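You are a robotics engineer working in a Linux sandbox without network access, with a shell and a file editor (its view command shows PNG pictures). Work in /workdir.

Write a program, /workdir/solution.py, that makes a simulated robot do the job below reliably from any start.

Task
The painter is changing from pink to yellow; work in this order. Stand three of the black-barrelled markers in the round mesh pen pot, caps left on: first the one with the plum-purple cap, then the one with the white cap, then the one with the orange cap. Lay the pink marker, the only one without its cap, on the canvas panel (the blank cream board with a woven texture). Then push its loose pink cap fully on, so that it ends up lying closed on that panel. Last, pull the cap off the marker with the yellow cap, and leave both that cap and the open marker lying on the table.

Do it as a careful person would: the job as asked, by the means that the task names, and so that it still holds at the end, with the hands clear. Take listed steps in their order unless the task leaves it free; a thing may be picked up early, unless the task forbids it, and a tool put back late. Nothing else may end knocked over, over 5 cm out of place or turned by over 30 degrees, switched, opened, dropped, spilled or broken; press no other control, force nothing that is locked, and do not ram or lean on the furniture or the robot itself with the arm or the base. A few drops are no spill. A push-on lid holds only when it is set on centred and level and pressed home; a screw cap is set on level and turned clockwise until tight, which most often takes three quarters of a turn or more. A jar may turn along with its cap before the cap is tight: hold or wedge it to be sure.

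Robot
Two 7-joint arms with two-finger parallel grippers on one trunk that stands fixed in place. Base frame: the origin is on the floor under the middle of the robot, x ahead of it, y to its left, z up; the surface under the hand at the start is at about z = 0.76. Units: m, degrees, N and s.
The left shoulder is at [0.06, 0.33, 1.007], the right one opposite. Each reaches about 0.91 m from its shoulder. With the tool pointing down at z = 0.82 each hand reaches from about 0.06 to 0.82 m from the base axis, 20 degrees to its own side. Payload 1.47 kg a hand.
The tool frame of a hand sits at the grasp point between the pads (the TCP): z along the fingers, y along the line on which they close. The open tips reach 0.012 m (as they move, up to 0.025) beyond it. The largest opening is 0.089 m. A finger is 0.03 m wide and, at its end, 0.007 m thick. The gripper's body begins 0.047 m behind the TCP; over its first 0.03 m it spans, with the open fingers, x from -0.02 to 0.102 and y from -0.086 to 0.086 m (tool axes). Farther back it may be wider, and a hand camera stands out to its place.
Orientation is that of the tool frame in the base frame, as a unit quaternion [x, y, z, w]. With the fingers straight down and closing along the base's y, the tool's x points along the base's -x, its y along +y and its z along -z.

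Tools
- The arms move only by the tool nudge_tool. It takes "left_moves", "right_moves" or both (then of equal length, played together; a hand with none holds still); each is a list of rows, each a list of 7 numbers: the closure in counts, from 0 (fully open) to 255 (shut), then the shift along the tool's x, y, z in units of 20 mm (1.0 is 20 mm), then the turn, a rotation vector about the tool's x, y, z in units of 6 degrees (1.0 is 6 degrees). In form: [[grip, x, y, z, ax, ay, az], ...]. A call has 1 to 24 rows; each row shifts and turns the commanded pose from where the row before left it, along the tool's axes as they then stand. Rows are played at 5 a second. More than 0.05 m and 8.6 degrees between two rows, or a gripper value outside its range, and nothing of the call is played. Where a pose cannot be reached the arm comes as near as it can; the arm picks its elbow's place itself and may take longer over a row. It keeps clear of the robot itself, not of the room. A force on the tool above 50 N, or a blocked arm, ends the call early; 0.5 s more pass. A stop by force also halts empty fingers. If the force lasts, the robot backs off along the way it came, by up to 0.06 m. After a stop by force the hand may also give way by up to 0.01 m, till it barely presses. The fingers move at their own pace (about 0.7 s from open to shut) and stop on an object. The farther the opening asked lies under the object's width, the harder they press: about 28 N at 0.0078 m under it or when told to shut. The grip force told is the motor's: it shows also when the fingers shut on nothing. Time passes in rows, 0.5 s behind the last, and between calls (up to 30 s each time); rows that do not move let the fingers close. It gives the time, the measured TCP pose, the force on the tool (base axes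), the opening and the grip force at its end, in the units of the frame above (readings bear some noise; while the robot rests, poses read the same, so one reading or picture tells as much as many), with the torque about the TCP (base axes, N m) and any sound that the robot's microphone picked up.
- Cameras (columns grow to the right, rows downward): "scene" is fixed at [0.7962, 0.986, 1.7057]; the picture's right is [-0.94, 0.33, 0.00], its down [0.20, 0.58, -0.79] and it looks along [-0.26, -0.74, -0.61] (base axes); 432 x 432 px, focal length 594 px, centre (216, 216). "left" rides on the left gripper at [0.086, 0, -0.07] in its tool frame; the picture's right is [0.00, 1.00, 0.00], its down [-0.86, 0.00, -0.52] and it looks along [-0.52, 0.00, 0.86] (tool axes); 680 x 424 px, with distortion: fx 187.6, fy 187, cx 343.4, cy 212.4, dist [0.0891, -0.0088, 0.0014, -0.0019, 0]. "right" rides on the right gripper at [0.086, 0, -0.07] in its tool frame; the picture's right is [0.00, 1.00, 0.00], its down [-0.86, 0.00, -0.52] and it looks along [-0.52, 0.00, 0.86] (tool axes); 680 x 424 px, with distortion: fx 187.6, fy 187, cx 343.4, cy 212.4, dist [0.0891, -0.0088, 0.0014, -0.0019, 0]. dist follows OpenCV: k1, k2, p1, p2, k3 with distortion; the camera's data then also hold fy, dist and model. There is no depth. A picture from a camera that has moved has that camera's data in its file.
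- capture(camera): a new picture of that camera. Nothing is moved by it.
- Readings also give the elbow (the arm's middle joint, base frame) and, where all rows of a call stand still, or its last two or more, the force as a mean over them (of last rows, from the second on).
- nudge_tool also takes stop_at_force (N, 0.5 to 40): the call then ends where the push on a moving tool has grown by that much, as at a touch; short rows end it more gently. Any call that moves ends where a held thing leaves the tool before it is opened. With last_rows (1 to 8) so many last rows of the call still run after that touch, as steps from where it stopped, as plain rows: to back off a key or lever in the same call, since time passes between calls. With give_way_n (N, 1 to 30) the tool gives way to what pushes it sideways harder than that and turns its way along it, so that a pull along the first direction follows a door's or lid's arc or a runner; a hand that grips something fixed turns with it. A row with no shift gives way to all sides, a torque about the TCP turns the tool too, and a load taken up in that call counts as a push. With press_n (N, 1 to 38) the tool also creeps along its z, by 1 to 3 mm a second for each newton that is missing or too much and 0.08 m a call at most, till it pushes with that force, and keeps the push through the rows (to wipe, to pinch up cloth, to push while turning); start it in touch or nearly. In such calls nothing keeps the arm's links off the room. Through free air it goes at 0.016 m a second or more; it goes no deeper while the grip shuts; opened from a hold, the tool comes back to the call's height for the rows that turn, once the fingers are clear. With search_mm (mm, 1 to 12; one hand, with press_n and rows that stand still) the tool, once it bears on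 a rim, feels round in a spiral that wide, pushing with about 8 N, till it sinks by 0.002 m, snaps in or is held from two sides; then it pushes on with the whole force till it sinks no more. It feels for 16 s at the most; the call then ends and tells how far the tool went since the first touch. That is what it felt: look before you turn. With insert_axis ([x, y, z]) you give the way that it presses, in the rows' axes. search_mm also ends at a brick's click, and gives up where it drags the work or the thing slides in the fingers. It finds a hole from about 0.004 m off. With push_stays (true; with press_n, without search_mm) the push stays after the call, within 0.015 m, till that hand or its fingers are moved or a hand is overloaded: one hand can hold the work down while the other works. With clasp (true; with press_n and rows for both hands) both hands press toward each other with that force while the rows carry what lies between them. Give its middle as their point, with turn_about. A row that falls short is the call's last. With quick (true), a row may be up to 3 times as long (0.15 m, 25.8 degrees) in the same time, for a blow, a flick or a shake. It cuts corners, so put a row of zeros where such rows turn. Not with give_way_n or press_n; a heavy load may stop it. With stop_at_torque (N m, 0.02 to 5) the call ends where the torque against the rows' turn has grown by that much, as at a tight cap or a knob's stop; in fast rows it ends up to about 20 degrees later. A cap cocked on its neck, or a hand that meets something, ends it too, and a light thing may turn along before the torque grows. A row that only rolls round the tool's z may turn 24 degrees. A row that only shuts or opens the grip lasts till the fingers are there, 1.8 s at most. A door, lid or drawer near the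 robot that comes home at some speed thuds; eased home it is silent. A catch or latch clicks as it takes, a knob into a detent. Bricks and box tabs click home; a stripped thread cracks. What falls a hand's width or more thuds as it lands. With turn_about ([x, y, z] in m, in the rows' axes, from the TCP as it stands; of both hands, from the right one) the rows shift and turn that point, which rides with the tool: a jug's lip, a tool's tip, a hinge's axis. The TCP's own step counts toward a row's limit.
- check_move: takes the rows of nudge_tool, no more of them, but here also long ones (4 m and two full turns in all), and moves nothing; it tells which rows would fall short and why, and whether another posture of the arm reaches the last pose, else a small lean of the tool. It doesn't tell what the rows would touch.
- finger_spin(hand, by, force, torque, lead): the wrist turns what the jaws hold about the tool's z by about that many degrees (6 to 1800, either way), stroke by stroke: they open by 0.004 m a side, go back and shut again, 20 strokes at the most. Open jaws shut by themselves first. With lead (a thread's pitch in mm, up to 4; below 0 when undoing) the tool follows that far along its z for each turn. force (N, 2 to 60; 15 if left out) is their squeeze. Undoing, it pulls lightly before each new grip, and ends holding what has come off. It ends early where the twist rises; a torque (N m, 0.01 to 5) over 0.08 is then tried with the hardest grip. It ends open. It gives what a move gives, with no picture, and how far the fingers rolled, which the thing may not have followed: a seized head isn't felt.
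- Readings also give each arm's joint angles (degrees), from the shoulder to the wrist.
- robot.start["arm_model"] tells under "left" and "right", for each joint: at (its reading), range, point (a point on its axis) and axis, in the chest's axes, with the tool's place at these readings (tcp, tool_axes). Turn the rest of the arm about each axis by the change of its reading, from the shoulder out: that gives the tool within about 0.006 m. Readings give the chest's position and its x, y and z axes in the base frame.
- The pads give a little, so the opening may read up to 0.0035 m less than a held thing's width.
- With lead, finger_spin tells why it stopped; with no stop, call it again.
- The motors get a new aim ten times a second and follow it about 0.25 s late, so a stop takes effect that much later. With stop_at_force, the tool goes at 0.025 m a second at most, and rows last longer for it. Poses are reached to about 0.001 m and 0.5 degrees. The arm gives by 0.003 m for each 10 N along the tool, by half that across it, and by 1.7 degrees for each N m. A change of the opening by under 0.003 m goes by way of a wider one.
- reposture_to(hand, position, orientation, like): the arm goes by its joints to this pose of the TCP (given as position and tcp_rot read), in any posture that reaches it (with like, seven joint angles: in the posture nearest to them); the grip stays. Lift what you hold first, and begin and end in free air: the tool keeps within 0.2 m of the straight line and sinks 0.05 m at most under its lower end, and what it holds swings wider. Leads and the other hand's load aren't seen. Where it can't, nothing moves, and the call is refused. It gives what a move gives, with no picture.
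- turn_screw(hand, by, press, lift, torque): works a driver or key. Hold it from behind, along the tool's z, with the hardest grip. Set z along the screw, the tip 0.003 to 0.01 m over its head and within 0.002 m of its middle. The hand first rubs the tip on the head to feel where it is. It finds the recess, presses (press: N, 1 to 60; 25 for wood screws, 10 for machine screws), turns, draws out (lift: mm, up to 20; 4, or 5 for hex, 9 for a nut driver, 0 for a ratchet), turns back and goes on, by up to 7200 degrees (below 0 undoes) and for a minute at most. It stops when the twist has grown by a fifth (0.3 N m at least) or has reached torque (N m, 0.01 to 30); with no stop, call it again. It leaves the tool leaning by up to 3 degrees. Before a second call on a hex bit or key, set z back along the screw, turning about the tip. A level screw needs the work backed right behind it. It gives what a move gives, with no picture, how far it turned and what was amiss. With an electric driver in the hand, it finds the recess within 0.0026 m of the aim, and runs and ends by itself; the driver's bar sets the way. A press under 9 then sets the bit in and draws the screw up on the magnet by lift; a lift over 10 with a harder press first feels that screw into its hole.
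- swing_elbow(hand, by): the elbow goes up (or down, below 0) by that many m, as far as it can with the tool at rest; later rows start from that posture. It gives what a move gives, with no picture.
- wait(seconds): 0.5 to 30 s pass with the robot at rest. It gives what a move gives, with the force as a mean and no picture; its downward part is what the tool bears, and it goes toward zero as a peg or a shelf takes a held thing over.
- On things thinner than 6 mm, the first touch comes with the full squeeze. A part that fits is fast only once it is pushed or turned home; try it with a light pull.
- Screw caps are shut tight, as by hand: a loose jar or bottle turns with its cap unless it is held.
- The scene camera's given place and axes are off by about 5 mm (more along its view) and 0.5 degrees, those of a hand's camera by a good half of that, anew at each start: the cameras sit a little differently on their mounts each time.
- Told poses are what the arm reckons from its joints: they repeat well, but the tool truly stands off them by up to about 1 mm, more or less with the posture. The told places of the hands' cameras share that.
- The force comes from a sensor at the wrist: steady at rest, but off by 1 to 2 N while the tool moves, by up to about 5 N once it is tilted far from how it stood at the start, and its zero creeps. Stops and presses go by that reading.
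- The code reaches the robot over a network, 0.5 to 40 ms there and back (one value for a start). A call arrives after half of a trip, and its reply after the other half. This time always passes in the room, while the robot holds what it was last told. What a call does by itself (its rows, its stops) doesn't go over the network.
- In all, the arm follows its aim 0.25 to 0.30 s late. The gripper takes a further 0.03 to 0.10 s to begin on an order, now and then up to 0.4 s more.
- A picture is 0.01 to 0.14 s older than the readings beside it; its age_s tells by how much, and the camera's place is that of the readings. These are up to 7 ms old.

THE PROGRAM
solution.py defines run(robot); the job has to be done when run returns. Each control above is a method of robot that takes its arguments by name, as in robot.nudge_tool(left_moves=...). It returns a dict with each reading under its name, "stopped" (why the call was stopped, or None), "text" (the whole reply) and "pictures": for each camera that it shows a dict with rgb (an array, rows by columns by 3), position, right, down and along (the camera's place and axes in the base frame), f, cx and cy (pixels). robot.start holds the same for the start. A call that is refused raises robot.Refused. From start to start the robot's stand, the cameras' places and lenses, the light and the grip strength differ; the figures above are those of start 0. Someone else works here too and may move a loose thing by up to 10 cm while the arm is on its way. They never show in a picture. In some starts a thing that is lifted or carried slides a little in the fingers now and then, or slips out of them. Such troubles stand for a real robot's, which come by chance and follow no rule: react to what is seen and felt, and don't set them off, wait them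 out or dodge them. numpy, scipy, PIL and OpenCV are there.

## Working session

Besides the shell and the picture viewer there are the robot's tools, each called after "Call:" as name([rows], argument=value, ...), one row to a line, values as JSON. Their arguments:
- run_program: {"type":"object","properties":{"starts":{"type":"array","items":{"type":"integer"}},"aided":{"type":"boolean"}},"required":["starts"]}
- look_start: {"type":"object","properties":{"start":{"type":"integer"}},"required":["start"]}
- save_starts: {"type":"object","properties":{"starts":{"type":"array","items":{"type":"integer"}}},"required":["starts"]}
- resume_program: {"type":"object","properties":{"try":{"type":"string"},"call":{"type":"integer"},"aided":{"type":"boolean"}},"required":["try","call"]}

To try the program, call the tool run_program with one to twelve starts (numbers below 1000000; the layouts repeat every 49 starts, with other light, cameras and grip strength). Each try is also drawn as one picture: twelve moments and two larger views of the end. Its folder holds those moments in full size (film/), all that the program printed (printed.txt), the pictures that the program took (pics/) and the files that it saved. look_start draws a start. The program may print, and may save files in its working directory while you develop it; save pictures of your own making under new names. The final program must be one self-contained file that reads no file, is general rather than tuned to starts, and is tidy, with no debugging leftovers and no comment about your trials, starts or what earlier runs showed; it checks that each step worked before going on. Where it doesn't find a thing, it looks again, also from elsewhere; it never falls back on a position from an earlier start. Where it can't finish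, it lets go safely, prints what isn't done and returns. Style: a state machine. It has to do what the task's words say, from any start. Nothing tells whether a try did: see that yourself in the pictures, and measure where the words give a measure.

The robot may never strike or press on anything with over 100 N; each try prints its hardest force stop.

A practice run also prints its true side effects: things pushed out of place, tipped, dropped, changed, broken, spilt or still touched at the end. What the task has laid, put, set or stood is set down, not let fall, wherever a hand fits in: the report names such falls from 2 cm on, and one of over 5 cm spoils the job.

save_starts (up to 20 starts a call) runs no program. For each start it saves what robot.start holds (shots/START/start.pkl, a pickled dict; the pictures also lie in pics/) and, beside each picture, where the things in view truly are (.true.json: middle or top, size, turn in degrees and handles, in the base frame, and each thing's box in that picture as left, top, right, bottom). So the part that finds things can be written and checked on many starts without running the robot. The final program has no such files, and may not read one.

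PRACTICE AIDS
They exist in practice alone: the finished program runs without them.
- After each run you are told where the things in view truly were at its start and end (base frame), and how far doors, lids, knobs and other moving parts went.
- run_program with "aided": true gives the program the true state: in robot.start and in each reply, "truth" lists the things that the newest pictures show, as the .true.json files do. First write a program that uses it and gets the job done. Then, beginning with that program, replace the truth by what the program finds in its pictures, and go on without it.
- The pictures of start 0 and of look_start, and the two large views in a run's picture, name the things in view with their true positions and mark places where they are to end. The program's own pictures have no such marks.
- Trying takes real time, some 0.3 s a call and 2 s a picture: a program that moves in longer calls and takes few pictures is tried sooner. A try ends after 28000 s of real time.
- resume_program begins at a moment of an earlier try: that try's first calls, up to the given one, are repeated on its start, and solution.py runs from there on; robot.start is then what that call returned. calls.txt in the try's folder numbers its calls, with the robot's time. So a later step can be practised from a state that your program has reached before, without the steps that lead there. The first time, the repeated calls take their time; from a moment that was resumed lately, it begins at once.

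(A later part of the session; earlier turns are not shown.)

```bash
cd /workdir; cat src/a_head.py src/d_plan.py
```

```text
"""Changes the painter's markers from pink to yellow.

A state machine: survey the table with the hand cameras, stand three markers in
the pen pot, lay the pink marker on the canvas panel and cap it there, then
uncap the yellow marker.  Every state looks or feels before it goes on.
Lengths are in metres and angles in degrees, in the base frame unless noted.
"""
import math
from collections import Counter
from contextlib import suppress
from dataclasses import dataclass, replace
from enum import Enum
from functools import partial

import cv2
import numpy as np
from scipy.optimize import least_squares
from scipy.spatial.transform import Rotation

# A marker, along its axis from the middle of the barrel towards the nib.
TAIL, RING, MOUTH, NECK, NIB = -0.0615, -0.0457, 0.0275, 0.041, 0.0615
CAP_LENGTH, CAP_RADIUS, BARREL_RADIUS = 0.04, 0.007, 0.006
CAP_END = MOUTH + CAP_LENGTH
POT_RADIUS, POT_HEIGHT, POT_FLOOR = 0.0385, 0.097, 0.003
PANEL_SIZE, PANEL_THICKNESS = (0.15, 0.10), 0.004

# Paint colours: hue, its spread, least saturation, least and greatest value.
PAINTS = {
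    "plum": (-37, 11, 0.42, 0.17, 0.60),
    "pink": (-22, 11, 0.38, 0.48, 2.00),
    "orange": (13, 6, 0.60, 0.42, 2.00),
    "yellow": (51, 8, 0.55, 0.35, 2.00),
}
# Beside a cap's wall, its mouth is darker than this and its closed end brighter.
MOUTH_BRIGHTNESS = 0.42
# How much of a barrel's blackness may be lost to sheen, where it is seen at a low angle.
SHEEN = 0.2

# The gripper and its camera, in the tool frame.
FULL_OPENING, FINGER_TIP, FINGER_HALF_WIDTH, FINGER_THICKNESS = 0.0888, 0.0253, 0.015, 0.0085
CAMERA_PLACE = np.array([0.086, 0.0, -0.07])
FINGER_ROW = 230
HAND_SPHERES = np.array([[0, 0, 0.005, 0.022], [0, 0, -0.035, 0.045], [0, 0, -0.08, 0.06], [0, 0, -0.14, 0.05],
                         [0, 0, -0.2, 0.05], [0.086, 0, -0.08, 0.035]])

# The arms: the left shoulder from the chest, and the lengths that bound the reach.
SHOULDER = np.array([0.06, 0.33, 0.0])
UPPER_ARM, FOREARM, FOLDED_ARM, WRIST_LENGTH, WRIST_OFFSET = 0.297, 0.351, 0.23, 0.247, 0.076
FOREARM_DROOP = 13

# The table's rough height, and the part of it that the arms reach.
TABLE_HEIGHT = 0.76
WORK_AREA = (0.2, -0.56), (0.96, 0.6)
SURVEY_PLACES = [(0.58, 0.15), (0.52, 0.22), (0.63, 0.1), (0.42, 0.36)]

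# A marker goes into the pot held at its cap, with the hand leaning, and a little off the vertical.
POTTING_STATION, POTTING_GRASP_LEAN, POTTING_TILT = 0.055, 45, 12
# How far a cap is drawn back to be clear of the nib, and how high a hand hovers for a last look.
PULL, HOVER = 0.048, 0.045

HANDS, SIDES = ("left", "right"), {"left": 1, "right": -1}
UP = np.array([0.0, 0.0, 1.0])


def direction(angle):
    """Level unit vector(s) at the given angle from the base's x axis."""
    angle = np.radians(angle)
    return np.stack([np.cos(angle), np.sin(angle), np.zeros_like(angle)], -1)


def bearing(vector):
    return math.degrees(math.atan2(vector[1], vector[0]))


def wrap(angle):
    return (angle + 180) % 360 - 180


def unit(vector):
    return vector / np.linalg.norm(vector, axis=-1, keepdims=True)


def flat_distance(a, b):
    return np.linalg.norm((np.asarray(a) - np.asarray(b))[..., :2], axis=-1)


def at_height(point, z):
    return np.array([point[0], point[1], z])


def ramp(x, zero, one):
    return np.clip((x - zero) / (one - zero), 0, 1)




# ------------------------------------------------------------------- planning

PLUM, WHITE, ORANGE, YELLOW, PINK = (Kind(paint, "capped") for paint in ("plum", "white", "orange", "yellow", "pink"))
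OPEN_PINK, PINK_CAP = Kind("pink", "open"), Kind("pink", "cap")
OPEN_YELLOW, YELLOW_CAP = Kind("yellow", "open"), Kind("yellow", "cap")
ANY_MARKER = Kind(None, "capped")


class Table:
    """What is known of the table and of the things on it."""

    def __init__(self):
        self.height = TABLE_HEIGHT
        self.views = []
        self.pot = self.panel = self.panel_heading = self.near_edge = None
        self.rods = {}
        self.markers = []
        self.lookalikes = {}
        self.tall = np.zeros((0, 3))

    @property
    def cruise(self):
        """A height at which the tool passes over everything."""
        return self.height + 0.18

    def on_panel(self, point, margin=0.0):
        offset = point - self.panel
        return all(abs(offset @ direction(self.panel_heading + turn)) < size / 2 - margin
                   for turn, size in zip((0, 90), PANEL_SIZE))

    def lying(self, kind, centre, heading, score=1.0):
        """A rod at rest on the table or on the panel."""
        rise = (BARREL_RADIUS + 0.0005 if kind.form == "capped" else kind.radius)
        rise += PANEL_THICKNESS if self.on_panel(centre) else 0
        return Rod(kind, at_height(centre, self.height + rise), direction(heading), score)

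    def search(self, views, grid, kind, guess=None):
        """The lying rods of a kind that the views show, the likeliest first."""
        rods = find_rods(views, grid, self.height + CAP_RADIUS, kind, 0.3 if kind is ANY_MARKER else 0.1)
        rods = rods if kind is ANY_MARKER else rods[:6] + [guess] * (guess is not None)
        rods = [examine(views, self.lying(kind, rod.centre, rod.heading)) for rod in rods]
        return best_distinct([rod for rod in rods if rod.score > 0.3], Rod.overlaps)

    def find(self, views, grid, kind):
        """The rod of a kind, or None.  Less proof is needed where it was last seen; lookalikes do not count."""
        last = self.rods.get(kind)

        def merit(rod):
            if any(rod.matches(other, 0.008, 10) for other in self.lookalikes.get(kind, [])):
                return 0.0
            return rod.score + 0.3 * (last is not None and flat_distance(rod.centre, last.centre) < 0.015)

        best = max(self.search(views, grid, kind, last), key=merit, default=None)
        return best if best is not None and merit(best) > 0.6 else None

    def read_fixtures(self):
        """Finds the pot and the panel in the survey, as far as it shows them."""
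        pot, strength = find_pot(self.views, Grid.between(*WORK_AREA, 0.0015), self.height)
        if strength > 0.35:
            self.pot = pot
        panel, heading, score = find_panel(self.views, Grid.between(*WORK_AREA, 0.002), self.height)
        if score > 0.7:
            self.panel, self.panel_heading = panel, heading

    def read_surroundings(self, far_views):
        """Finds the tall things besides the pot, and how near to the robot there surely is table."""
        tall = find_tall_things(self.views + far_views, Grid.between(*WORK_AREA, 0.012), self.height)
        self.tall = tall[flat_distance(tall, self.pot) > POT_RADIUS + 0.04]
        self.near_edge = min(self.pot[0] - POT_RADIUS, self.panel[0] - PANEL_SIZE[1] / 2) - 0.04

    def read_rods(self, kinds):
        """Finds the markers in the survey, and notes which of them are not the ones to be handled."""
        grid = Grid.between(*WORK_AREA, 0.001)
        self.markers = self.search(self.views, grid, ANY_MARKER)
        found = [rod for kind in kinds if (rod := self.find(self.views, grid, kind)) is not None]
        others = [other for other in self.markers if not any(map(other.overlaps, found))]
        for rod in found:
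            self.rods[rod.kind] = rod
            self.lookalikes.setdefault(rod.kind, others)

    def note_markers(self, view, grid):
        """Updates where markers of any colour lie, as these may be in the fingers' way."""
        def is_gone(old):
            in_view = level_strip(view, old, np.linspace(TAIL, CAP_END, 12), np.array([-0.008, 0.008]))[1].all()
            return in_view and sharpen(view, old).score < 0.2

        found = self.search([view], grid, ANY_MARKER)
        self.markers = found + [old for old in self.markers if old.score > 0.5 and not is_gone(old) and not any(
            old.overlaps(new) or old.matches(new, 0.012, 10) for new in found)]

    def forget(self, rod):
        self.rods.pop(rod.kind, None)
        self.markers = [other for other in self.markers if not other.overlaps(rod)]

    def room_beside(self, rod, first, last):
        """The free width from a rod's axis to its neighbours on its left and right, between two stations."""
        rooms = np.full(2, 0.04)
        loose = [other for other in self.rods.values() if other.kind.form != "capped"]
        for other in self.markers + loose:
            if other.kind == rod.kind or other.overlaps(rod):
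                continue
            stations = np.arange(*other.kind.span, 0.001)
            radii = np.where((stations > MOUTH) & (other.kind.form == "capped"), CAP_RADIUS, other.kind.radius)
            offsets = other.at(stations) - rod.centre
            along, aside = offsets @ rod.axis, offsets @ np.cross(UP, rod.axis)
            spread = radii * np.linalg.norm(np.cross(rod.axis, other.axis))
            beside = (along + spread > first) & (along - spread < last)
            for index, sign in enumerate((1, -1)):
                rooms[index] = (sign * aside - radii)[beside & (sign * aside > 0)].min(initial=rooms[index])
        return rooms

    def obstacles(self):
        """Points on top of the tall things, the pot with markers leaning out of it included."""
        ring = direction(np.arange(0.0, 360, 20))
        return np.vstack([self.tall, self.pot + (POT_RADIUS + 0.002) * ring + POT_HEIGHT * UP,
                          self.pot + (POT_RADIUS + 0.015) * ring + 0.125 * UP])

    def clearance(self, pose):
        """How far the hand and its camera stay from everything tall."""
        offsets = (pose.position + HAND_SPHERES[:, :3] @ pose.axes.T)[:, None] - self.obstacles()
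        offsets[..., 2] = offsets[..., 2].clip(0)
        return (np.linalg.norm(offsets, axis=-1).min(1) - HAND_SPHERES[:, 3]).min()

    def free_room(self, grid, ignoring):
        """For each cell, the distance to anything that is not bare table."""
        image, seen = top_view(self.views, grid, self.height)
        taken = cv2.morphologyEx((~bare_table(image) | ~seen).astype(np.uint8), cv2.MORPH_CLOSE, grid.disc(0.004))
        _, labels, stats, _ = cv2.connectedComponentsWithStats(taken)
        taken = (taken > 0) & (stats[:, cv2.CC_STAT_AREA] * grid.step ** 2 > 0.012 ** 2)[labels]
        points = grid.points(self.height)
        for rod in self.markers + [rod for rod in self.rods.values() if rod.kind != ignoring]:
            taken |= rod.distance(points) < CAP_RADIUS
        for turn in (-1, 0, 1):
            middle = self.panel + turn * 0.025 * direction(self.panel_heading)
            taken |= flat_distance(points, middle) < PANEL_SIZE[1] / 2
        taken |= (flat_distance(points, self.pot) < POT_RADIUS) | (points[..., 0] < self.near_edge)
        free = np.pad(~taken, 1).astype(np.uint8)
        return grid.step * cv2.distanceTransform(free, cv2.DIST_L2, 5)[1:-1, 1:-1]

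    def bare_spots(self, kind, near, heading, extra=0.0):
        """Places on bare table for a rod, with extra room in front; roomy ones near the given pose come first."""
        grid = Grid.between(*WORK_AREA, 0.002)
        room = self.free_room(grid, kind)
        centres = Grid.between(*WORK_AREA, 0.02).points(self.height).reshape(-1, 3)
        headings = np.arange(0.0, 360, 15)
        stations = np.linspace(kind.span[0], kind.span[1] + extra, 12)
        points = centres[:, None, None] + stations[:, None] * direction(headings)[:, None]
        rooms = grid.read(room, points).min(2)
        merit = (rooms.clip(0, 0.06) + 0.2 * flat_distance(points, self.pot).min(2).clip(0, 0.2)
                 - 0.08 * flat_distance(centres, near)[:, None] - 0.00005 * np.abs(wrap(headings - heading)))
        for index in np.argsort(-merit, axis=None):
            cell, turn = np.unravel_index(index, merit.shape)
            if rooms[cell, turn] > 0.025:
                yield self.lying(kind, centres[cell], headings[turn])

    def panel_spots(self, kind):
        """Places for a marker across the middle of the panel, the straightest first."""
        for slant in (0, 15, -15, 30, -30, 50, -50, 70, -70, 90):
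            for heading in sorted(self.panel_heading + slant + np.array([0, 180]), key=lambda a: abs(wrap(a - 90))):
                yield self.lying(kind, self.panel - (TAIL + CAP_END) / 2 * direction(heading), heading)


@dataclass(frozen=True)
class Grasp:
    """A way to hold a lying rod, with the camera on the side of its tail unless flipped."""
    hand: str
    station: float
    lean: float
    flipped: bool = False

    def pose(self, rod, depth=0.005):
        """The tool's pose with the finger tips at that depth under the rod's axis."""
        return placing(pad_point(self.lean, depth), rod.at(self.station), rod.heading + 180 * self.flipped, self.lean)

    def radius(self, kind):
        return CAP_RADIUS if self.station > MOUTH else kind.radius


def all_grasps(kind):
    stations = [0.0] if kind.form == "cap" else [-0.052, -0.04, -0.02, 0.0, 0.02] + [0.052] * (kind.form == "capped")
    return [Grasp(hand, station, lean, flipped) for hand in HANDS for station in stations
            for lean in (0, -10, -20, 15, 30, 45) for flipped in (False, True)]


def rolling_grasps(kind):
    return [grasp for grasp in all_grasps(kind) if -0.03 < grasp.station < 0.01]


def other_hand(hand):
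    return HANDS[1 - HANDS.index(hand)]


def holder_grasp(hand):
    """For work with both hands, which lean away from each other: the hand on the barrel."""
    return Grasp(hand, -0.02, -15)


def helper_grasp(hand):
    """The hand on the cap of a marker that the other hand holds."""
    return Grasp(hand, 0.053, -15, flipped=True)


@dataclass
class Hold:
    """A rod in a hand, in the tool frame."""
    grasp: Grasp
    rod: Rod

    @classmethod
    def of(cls, grasp, rod, pose):
        """Closed fingers bring a rod into the plane between them."""
        centre, axis = (vector @ pose.axes * [1, 0, 1] for vector in (rod.centre - pose.position, rod.axis))
        return cls(grasp, Rod(rod.kind, centre, unit(axis)))

    def rod_at(self, pose):
        return Rod(self.rod.kind, pose.position + pose.axes @ self.rod.centre, pose.axes @ self.rod.axis)

    @property
    def station(self):
        return (pad_point(self.grasp.lean, 0.005) - self.rod.centre) @ self.rod.axis

    def pose_for(self, rod, lying=True):
        """The tool pose that brings the held rod to the given one, leaning no more than the table allows."""
        yaw = rod.heading + 180 * self.grasp.flipped
        lean = wrap(bearing(-self.rod.axis[::2]) - bearing([rod.axis @ direction(yaw), rod.axis[2]]))
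        lean = np.clip(lean, -24, 50) if lying else lean
        return placing(self.rod.at(self.station), rod.at(self.station), yaw, lean)


class Planner:
    """Chooses grasps and places that the arms reach and that the hands have room for."""

    def __init__(self, arms, table):
        self.arms, self.table = arms, table

    def ease(self, hand, pose):
        """How comfortably a hand takes a pose, coming from above; minus infinity if it cannot."""
        poses = pose, pose.no_lower_than(self.table.cruise)
        spare = min(self.arms.spare_reach(hand, pose) for pose in poses)
        twist = abs(self.arms.twist(hand, pose) - 180)
        if spare < 0.008 or twist > 174 or (clearance := self.table.clearance(pose)) < 0.003:
            return -math.inf
        bend = min(self.arms.wrist_bend(hand, pose) for pose in poses)
        return ramp(spare, 0, 0.05) + ramp(clearance, 0, 0.04) - 0.7 * ramp(twist, 130, 174) - 0.7 * ramp(bend, 35, 15)

    def finger_rooms(self, rod, grasp):
        """The room on the left and right of a rod that is left over when the fingers close on it."""
        span = grasp.station - FINGER_HALF_WIDTH - 0.001, grasp.station + FINGER_HALF_WIDTH + 0.001
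        return self.table.room_beside(rod, *span) - grasp.radius(rod.kind) - FINGER_THICKNESS

    def best_grasp(self, rod, grasps, least_room=0.0045):
        """The best of the grasps that can be made on a lying rod, or None."""
        best, best_merit = None, -math.inf
        for grasp in grasps:
            ease = self.ease(grasp.hand, grasp.pose(rod))
            if ease > -math.inf and (room := self.finger_rooms(rod, grasp).min()) > least_room:
                merit = (ease + 1.5 * ramp(room, 0.002, 0.01) - abs(grasp.lean) / 70 - 6 * abs(grasp.station)
                         - 0.1 * grasp.flipped)
                best, best_merit = (grasp, merit) if merit > best_merit else (best, best_merit)
        return best

    def reaching(self, spot, grasps, least=-math.inf):
        """Those of the grasps that can be made at a free spot."""
        return [grasp for grasp in grasps if self.ease(grasp.hand, grasp.pose(spot)) > least]

    def holder_at(self, spot, least=-math.inf):
        """The hand to hold a marker's barrel at a spot while the other works its cap, or None."""
        holder = "right" if spot.axis[1] > 0 else "left"
        on_barrel, on_cap = [holder_grasp(holder)], [helper_grasp(other_hand(holder))]
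        fits = (abs(spot.axis[1]) > 0.6 and self.reaching(spot, on_barrel, least) and self.reaching(spot, on_cap, least)
                and self.reaching(replace(spot, centre=spot.at(PULL)), on_cap, least))
        return holder if fits else None

    def potting_yaw(self, last=None):
        """The way that markers are to lean in the pot, and the hands that can stand them so."""
        def merit(hand, yaw):
            pose = Pose(self.table.pot + 0.26 * UP, yaw, POTTING_GRASP_LEAN + POTTING_TILT - 90)
            spare, twist = self.arms.spare_reach(hand, pose), abs(self.arms.twist(hand, pose) - 180)
            return (spare > 0.02 and twist < 140) * (1 + ramp(spare, 0, 0.08) - ramp(twist, 100, 140) / 2)

        yaw = max(np.arange(0.0, 360, 10), key=lambda yaw: sum(merit(hand, yaw) for hand in HANDS) + (yaw == last) / 2)
        return yaw, [hand for hand in HANDS if merit(hand, yaw)]

    def viewpoint(self, point, hands=HANDS, yaw=None, height=0.27, lean=10):
        """A hand and its pose to look down on a point, turning as little as need be unless a yaw is given."""
        options = []
        for hand in hands:
            now = self.arms.pose(hand)
            for turn in np.arange(-180.0, 180, 15) if yaw is None else (0, 15, -15, 30, -30):
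                pose = placing(CAMERA_PLACE, at_height(point, self.table.height + height),
                               (now.yaw if yaw is None else yaw) + turn, lean)
                ease = self.ease(hand, pose)
                if ease > -math.inf:
                    swing = abs(self.arms.twist(hand, pose) - self.arms.twist(hand, now))
                    cost = swing / 300 + abs(turn) / 100 + 2 * flat_distance(now.position, pose.position)
                    options.append((ease - cost, hand, pose))
        return max(options, key=lambda option: option[0])[1:] if options else None
```

```bash
cd /workdir; cat src/e_hands.py
```

```text
# ------------------------------------------------------- looking and handling

class Worker:
    """Looks for things, picks them up and puts them down."""

    def __init__(self, robot):
        self.robot, self.arms, self.table = robot, Arms(robot), Table()
        self.planner = Planner(self.arms, self.table)
        self.mounts = {hand: np.zeros(6) for hand in HANDS}
        self.holds = {}
        self.loose = [PLUM, WHITE, ORANGE, YELLOW, OPEN_PINK, PINK_CAP]
        self.spoilt = set()
        self.mouth_known = False
        self.surveys = 0

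    # Getting about.

    def pace(self, hand):
        return 0.025 if hand in self.holds else 0.04

    def untwist(self, hand):
        """Brings the elbow back on top, if it has drifted and the hand has room to sway."""
        pose = self.arms.pose(hand)
        roomy = self.table.pot is None or self.table.clearance(pose.shifted(-0.03 * UP)) > 0.015
        if self.arms.is_twisted(hand) and pose.position[2] > self.table.cruise - 0.01 and roomy:
            try:
                self.arms.reposture(hand, pose)
            except self.robot.Refused:
                self.arms.raise_elbow(hand)

    def unfold(self, hand):
        """Frees an arm that has run into its limits: it goes by its joints to where it has the most leeway."""
        now = self.arms.pose(hand)
        outward = direction(bearing(now.position - self.arms.shoulders[hand]))
        goals = [replace(now.shifted(shift * outward).no_lower_than(self.table.cruise + 0.06), lean=lean)
                 for shift in (0, 0.07, -0.07, 0.14, -0.14) for lean in (now.lean, 0)]
        goals.sort(key=lambda goal: -min(self.arms.spare_reach(hand, goal), 0.05))
        for way in (self.arms.reposture, self.arms.move):
            for goal in goals:
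                with suppress(self.robot.Refused, Shortfall):
                    way(hand, goal)
                    return self.untwist(hand)
        raise Shortfall(f"the {hand} arm is stuck at its limits")

    def cross(self, hand, goal):
        """Rises over everything on the table, and goes to a goal up there."""
        try:
            if self.arms.is_twisted(hand):
                self.arms.move(hand, self.arms.pose(hand).no_lower_than(self.table.cruise), step=self.pace(hand))
                self.untwist(hand)
            self.arms.move(hand, self.arms.pose(hand).no_lower_than(self.table.cruise), goal, step=self.pace(hand))
        except Shortfall:
            self.unfold(hand)
            self.arms.move(hand, goal, step=self.pace(hand))
        self.untwist(hand)

    def park(self, hand):
        now = self.arms.pose(hand)
        place = np.array([0.38, 0.46 * SIDES[hand], self.table.cruise + 0.07])
        if np.linalg.norm(now.position - place) > 0.02:
            yaw = bearing(place - self.arms.shoulders[hand]) + np.clip(self.arms.twist(hand, now), 30, 330)
            self.cross(hand, Pose(place, yaw, 0.0))

    def travel(self, hand, goal, alone=True):
        """Goes to the goal over everything on the table, with the other arm out of the way."""
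        if alone:
            self.park(other_hand(hand))
        now = self.arms.pose(hand)
        if flat_distance(now.position, goal.position) > 0.05 or abs(wrap(now.yaw - goal.yaw)) > 20:
            self.cross(hand, goal.no_lower_than(self.table.cruise))
            if goal.position[2] >= self.table.cruise:
                return
        self.arms.move(hand, goal, step=self.pace(hand))

    # Looking.

    def look(self, hand):
        picture = self.robot.capture(camera=hand)["pictures"][hand]
        return View(picture, self.mounts[hand], self.arms.opening(hand)).balance(self.table.height)

    def look_from(self, hand, pose):
        if hand not in self.holds:
            self.arms.aim_fingers(hand, FULL_OPENING)
        self.travel(hand, pose)
        return self.look(hand)

    def viewpoint(self, point, **how):
        """Where to look down on a point from, with the hand that holds a marker if there is one."""
        hands = [hand for hand, hold in self.holds.items() if hold.rod.kind.form != "cap"]
        return self.planner.viewpoint(point, hands or [hand for hand in HANDS if hand not in self.holds], **how)

    def look_down_on(self, point, **how):
        viewpoint = self.viewpoint(point, **how)
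        if viewpoint is None:
            raise Setback("no hand can get a view of the place")
        return self.look_from(*viewpoint)

    def look_around(self, hand, place):
        """Pictures in four directions from one place, and two more with the hand leaning."""
        turns = [(30, 0, 0), (120, 0, 0), (210, 0, 0), (300, 0, 0), (270, 30, -0.02), (90, 30, 0.03)]
        outward = bearing(place - self.arms.shoulders[hand])
        return [self.look_from(hand, Pose(place + rise * UP, outward + SIDES[hand] * twist, lean))
                for twist, lean, rise in turns]

    def survey_places(self):
        """Where the hands look around from; each survey is made from elsewhere."""
        x, y = SURVEY_PLACES[self.surveys % len(SURVEY_PLACES)]
        self.surveys += 1
        return {hand: np.array([x, SIDES[hand] * y, self.table.cruise]) for hand in HANDS}

    def calibrate_cameras(self):
        """Surveys the table, and learns its height and how the hand cameras sit on their mounts."""
        table, places = self.table, self.survey_places()
        views = {hand: self.look_around(hand, places[hand]) for hand in HANDS}
        table.views = views["left"] + views["right"]

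        def solve(doubt):
            fits = [calibrate(views[hand], places[hand], table.height, doubt) for hand in HANDS]
            if None in fits:
                raise Setback("the pictures show too little to calibrate the cameras")
            self.mounts = {hand: mount for hand, (mount, _) in zip(HANDS, fits)}
            return float(np.mean([height for _, height in fits]))

        table.height = solve(0.01)
        table.read_fixtures()
        if table.pot is None or table.panel is None:
            raise Setback("the pot and the panel are not both in sight")
        table.read_surroundings([View(self.robot.start["pictures"][hand], self.mounts[hand]) for hand in HANDS])
        table.height = self.touch_table("right")
        solve(1e-5)
        table.read_rods(self.loose)

    def touch_table(self, hand):
        """The table's height, felt with the finger tips."""
        grasp = Grasp(hand, 0.0, 0)
        spot = self.free_spot(PINK_CAP, self.arms.pose(hand).position, self.arms.pose(hand).yaw,
                              lambda spot: self.planner.reaching(spot, [grasp], 1.0))
        level = Pose(at_height(spot.centre, self.table.height + FINGER_TIP), spot.heading)
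        self.arms.aim_fingers(hand, 0.01)
        self.travel(hand, level.shifted(0.012 * UP))
        touched = self.arms.feel(hand, level.shifted(-0.012 * UP), 2)
        height = self.arms.pose(hand).position[2] - FINGER_TIP
        self.arms.shift(hand, 0.03 * UP)
        if not touched or abs(height - self.table.height) > 0.008:
            raise Setback("the table is not at the height at which it was seen")
        return height

    def survey(self):
        """Looks the whole table over anew, with empty hands."""
        self.let_go()
        places = self.survey_places()
        self.table.views = [view for hand in HANDS for view in self.look_around(hand, places[hand])]
        self.table.read_fixtures()
        self.table.read_rods(self.loose)
        self.mouth_known = False

    def known(self, kind):
        """Where a rod lies; if that is in doubt, it is looked for first."""
        rod = self.table.rods.get(kind)
        return rod if rod is not None and rod.score > 0 else self.look_for(kind)

    def sight(self, view, kind):
        """Finds a rod anew near where it was last seen; None if the picture does not show it."""
        old = self.table.rods[kind]
        rod = self.table.find([view], Grid.around(old.centre, 0.19, 0.001), kind)
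        if rod is None:
            return None
        if kind.form == "cap":
            rod = replace(rod, axis=rod.axis * math.copysign(1, rod.axis @ old.axis))
            self.mouth_known &= rod.matches(old, 0.015, 20)
        self.table.forget(old)
        self.table.note_markers(view, Grid.around(rod.centre, 0.17, 0.001))
        self.table.rods[kind] = rod
        return rod

    def look_for(self, kind):
        """Finds a rod from above where it was last seen, if need be from two directions, or else anywhere."""
        last = self.table.rods.get(kind)
        for yaw in () if last is None else (None, last.heading + 90):
            viewpoint = self.viewpoint(last.centre, yaw=yaw)
            if viewpoint is not None and (rod := self.sight(self.look_from(*viewpoint), kind)) is not None:
                return rod
        self.table.rods.pop(kind, None)
        if self.holds:
            raise Setback(f"the {kind} is no longer where it was")
        self.survey()
        if kind not in self.table.rods:
            raise Lost(f"the {kind} is not in sight")
        return self.table.rods[kind]

    def find_mouth(self, kind):
        """Looks at the ends of a loose cap, and points its axis at the dark, open one."""
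        cap, brightness = self.known(kind), {1: MOUTH_BRIGHTNESS, -1: MOUTH_BRIGHTNESS}
        for end in brightness:
            viewpoint = self.viewpoint(cap.at(end * 0.085), yaw=bearing(-end * cap.axis), height=0.135, lean=-10)
            if viewpoint is not None:
                view = self.look_from(*viewpoint)
                if not (self.sight(view, kind) or self.look_for(kind)).matches(cap, 0.015, 20):
                    return
                brightness[end] = end_brightness(view, self.known(kind), end)
        cap = self.known(kind)
        self.table.rods[kind] = replace(cap, axis=cap.axis * min(brightness, key=brightness.get))
        self.mouth_known = True

    def look_at_panel(self):
        """Finds the panel again, following it if it has been moved.  Gives the last picture."""
        table = self.table
        for _ in range(4):
            view = self.look_down_on(table.panel)
            centre, heading, score = find_panel([view], Grid.around(table.panel, 0.24, 0.002), table.height)
            if score < 0.4:
                break
            still = flat_distance(centre, table.panel) < 0.012
            table.panel, table.panel_heading = centre, heading
            if still and score > 0.55:
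                return view
        raise Setback("the panel is no longer where it was")

    def sight_pot(self, views):
        """Finds the pot again; tells how far it is from where it was, or infinity if the views do not show it."""
        centre, strength = find_pot(views, Grid.around(self.table.pot, 0.17, 0.001), self.table.height)
        if strength < 0.35:
            return math.inf
        distance, self.table.pot = flat_distance(centre, self.table.pot), centre
        return distance

    def stand_in_pot(self, kinds):
        """Those of the markers that two pictures from above show standing in the pot."""
        for _ in range(3):
            views = [self.look_down_on(self.table.pot + [0, aside, 0], height=0.3) for aside in (0.02, -0.02)]
            if self.sight_pot(views) < 0.03:
                return [kind for kind in kinds if fit_standing(views, kind, self.table.pot).score > 0.35]
        raise Setback("the pot is no longer where it was")

    def check_hold(self, hand):
        if self.arms.opening(hand) < 0.008:
            raise Setback(f"the {self.holds[hand].rod.kind} has slipped out of the fingers")

    def sight_held(self, hand, view):
        """Notes how a marker that is held at its cap sits in the fingers; tells whether the picture shows that."""
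        self.check_hold(hand)
        hold, pose = self.holds[hand], self.arms.pose(hand)
        rod = fit_held(view, hold.rod_at(pose), hold.station, pose.axes[:, 1])
        if rod.score > 0.2:
            self.holds[hand] = Hold.of(hold.grasp, rod, pose)
        return rod.score > 0.2

    # Picking up.

    def look_closely(self, rod, grasp):
        """Finds a rod from just over a grasp.  Where glare hides it from there, another view has to vouch for it."""
        above = grasp.pose(rod).shifted(HOVER * UP)
        self.arms.aim_fingers(grasp.hand, 0.065)
        self.travel(grasp.hand, above)
        view = self.look(grasp.hand)
        seen = self.sight(view, rod.kind)
        if seen is None and (seen := self.look_for(rod.kind)).matches(rod, 0.012, 8):
            self.travel(grasp.hand, above)
            closer = sharpen(view, seen)
            seen = closer if closer.matches(seen, 0.005, 3) else seen
        return seen, view

    def hover(self, kind, wishes, anyhow):
        """Hovers over a rod until a look from there bears out a grasp: a wished one, else anyhow any."""
        for _ in range(12):
            if kind == PINK_CAP and not self.mouth_known:
                self.find_mouth(kind)
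                continue
            rod = self.known(kind)
            choices = [[grasp for grasp in grasps if (kind, grasp) not in self.spoilt]
                       for grasps in (wishes, all_grasps(kind) * anyhow)]
            grasp = self.planner.best_grasp(rod, choices[0]) or self.planner.best_grasp(rod, choices[1])
            crowded = grasp is None
            if crowded:
                grasp = self.planner.best_grasp(rod, rolling_grasps(kind) * anyhow, least_room=-math.inf)
            if grasp is None:
                raise Setback(f"no hand can get at the {kind}")
            seen, view = self.look_closely(rod, grasp)
            if seen.matches(rod, 0.012, 8):
                if crowded:
                    self.roll_aside(seen, grasp)
                elif self.planner.best_grasp(seen, [grasp], least_room=0.003):
                    return grasp, seen, view
        raise Setback(f"no grasp on the {kind} was borne out")

    def roll_aside(self, rod, grasp):
        """Rolls a rod away from its nearest neighbour under the shut finger tips."""
        left, right = self.table.room_beside(rod, *rod.kind.span)
        away = np.cross(UP, rod.axis) * (1 if left > right else -1)
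        top = grasp.pose(rod, 0.0001).shifted(rod.kind.radius * UP - 0.0035 * away)
        self.arms.aim_fingers(grasp.hand, 0.0)
        self.arms.move(grasp.hand, top.shifted(0.007 * UP), step=0.007)
        if self.arms.feel(grasp.hand, top.shifted(-0.003 * UP), 1.5, step=0.001):
            self.arms.shift(grasp.hand, 0.015 * away - 0.0005 * UP, step=0.002)
            self.table.forget(rod)
            self.table.rods[rod.kind] = replace(rod, centre=rod.centre + 0.0075 * away)
        self.arms.shift(grasp.hand, 0.015 * UP, step=0.004)

    def close_on(self, rod, grasp, view):
        """Lowers the fingers around a lying rod and shuts them.  Over paper they stay high, lest they pinch it."""
        hand, side = grasp.hand, np.cross(UP, rod.axis)
        beside, seen = level_strip(view, rod, grasp.station + np.arange(-0.018, 0.0181, 0.002),
                                   np.r_[-0.022:-0.01:0.002, 0.011:0.023:0.002], -rod.kind.radius)
        tip_height = self.table.height + 0.0013
        if self.table.on_panel(rod.at(grasp.station)):
            tip_height += PANEL_THICKNESS
        elif (seen & ~bare_table(beside)).mean() > 0.08:
            rod, tip_height = replace(rod, centre=rod.centre + 0.001 * UP), self.table.height + 0.0038
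        rooms = self.planner.finger_rooms(rod, grasp)
        widths = rooms if rooms.min() < 0.007 else self.table.room_beside(rod, *rod.kind.span).clip(0, 0.016)
        bias = np.clip((widths[0] - widths[1]) / 4, -0.001, 0.001)
        radius = grasp.radius(rod.kind)
        pose = grasp.pose(rod, rod.centre[2] - tip_height).shifted(bias * side)
        self.arms.aim_fingers(hand, 2 * (radius + np.clip(rooms.min() / 2, 0.002, 0.004) + abs(bias)))
        self.arms.move(hand, pose.shifted(0.017 * UP), step=0.006)
        self.arms.feel(hand, pose, 2.5, step=0.002)
        self.spoilt.add((rod.kind, grasp))
        if tip_height + self.arms.pose(hand).position[2] - pose.position[2] > rod.centre[2] - 0.0015:
            raise Setback(f"the fingers did not get down beside the {rod.kind}")
        if not -0.0015 < self.arms.set_fingers(hand, 0.0) - 2 * radius < 0.002:
            self.spoilt.discard((rod.kind, grasp))
            raise Setback(f"the fingers did not close on the {rod.kind}")
        self.spoilt = {(kind, spoilt) for kind, spoilt in self.spoilt if kind != rod.kind}
        self.holds[hand] = Hold.of(grasp, rod, self.arms.pose(hand))
        self.table.forget(rod)
        return bias * side

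    def pick_up(self, kind, wishes):
        """Lifts a rod with one of the wished grasps, first laying it where one can be made.  Gives the hand."""
        for _ in range(3):
            grasp, rod, view = self.hover(kind, wishes, anyhow=True)
            away = self.close_on(rod, grasp, view)
            low = self.arms.pose(grasp.hand)
            self.arms.move(grasp.hand, *(low.shifted(2 * away + rise * UP) for rise in (0.002, 0.015)), step=0.004)
            self.check_hold(grasp.hand)
            if grasp in wishes:
                return grasp.hand
            self.put_down(grasp.hand, self.free_spot(kind, rod.centre, rod.heading, lambda spot: (
                self.planner.reaching(spot, [grasp], 1.2) and self.planner.reaching(spot, wishes, 1.8))))
        raise Setback(f"the {kind} could not be taken as needed")

    # Putting down.

    def free_spot(self, kind, near, heading, suits, extra=0.0):
        spot = next(filter(suits, self.table.bare_spots(kind, near, heading, extra)), None)
        if spot is None:
            raise Setback(f"there is no free place for the {kind}")
        return spot

    def put_down(self, hand, spot):
        pose = self.holds[hand].pose_for(spot)
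        self.travel(hand, pose.shifted(HOVER * UP))
        self.arms.move(hand, pose.shifted(0.007 * UP), step=0.012)
        self.set_down_here(hand)

    def set_down_here(self, hand):
        """Lowers the held rod until it lies, lets go of it and lifts the hand off."""
        self.check_hold(hand)
        rod = self.holds[hand].rod_at(self.arms.pose(hand))
        spot = self.table.lying(rod.kind, rod.centre, rod.heading)
        low = self.holds[hand].pose_for(spot)
        self.arms.feel(hand, low.shifted(-0.005 * UP), 1.5, step=0.001)
        if self.arms.pose(hand).position[2] > low.position[2] + 0.004:
            self.arms.feel(hand, low, 5)
        self.table.rods[rod.kind] = spot
        self.release(hand)

    def release(self, hand):
        """Opens the fingers only a little, so that nothing rolls away, and draws them back."""
        self.holds.pop(hand, None)
        self.arms.set_fingers(hand, max(self.arms.opening(hand), 0.012) + 0.005)
        self.arms.wait()
        self.arms.shift(hand, 0.025 * UP, step=0.006)

    def let_go(self):
        """Sets down whatever the hands still hold, and frees them."""
        def is_high(hand):
            return self.arms.pose(hand).position[2] > self.table.height + 0.06

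        self.arms.wait()
        for hand in sorted(HANDS, key=lambda hand: (is_high(hand), hand in self.holds)):
            pose, hold = self.arms.pose(hand), self.holds.get(hand)
            rod = None if hold is None else hold.rod_at(pose)
            if rod is not None and self.arms.opening(hand) < 0.008:
                self.table.rods[rod.kind] = self.table.lying(rod.kind, rod.centre, rod.heading, score=0.0)
                del self.holds[hand]
            if hand not in self.holds:
                if not is_high(hand):
                    self.release(hand)
            elif rod.at(np.array(rod.kind.span))[:, 2].max() < self.table.height + 0.04:
                self.set_down_here(hand)
            else:
                if rod.axis[2] > 0.4:
                    self.arms.move(hand, pose.no_lower_than(self.table.cruise + 0.09), step=0.02)
                    self.park(hand)
                self.put_down(hand, self.free_spot(rod.kind, pose.position, rod.heading, partial(
                    self.planner.reaching, grasps=[hold.grasp], least=1.5)))
```

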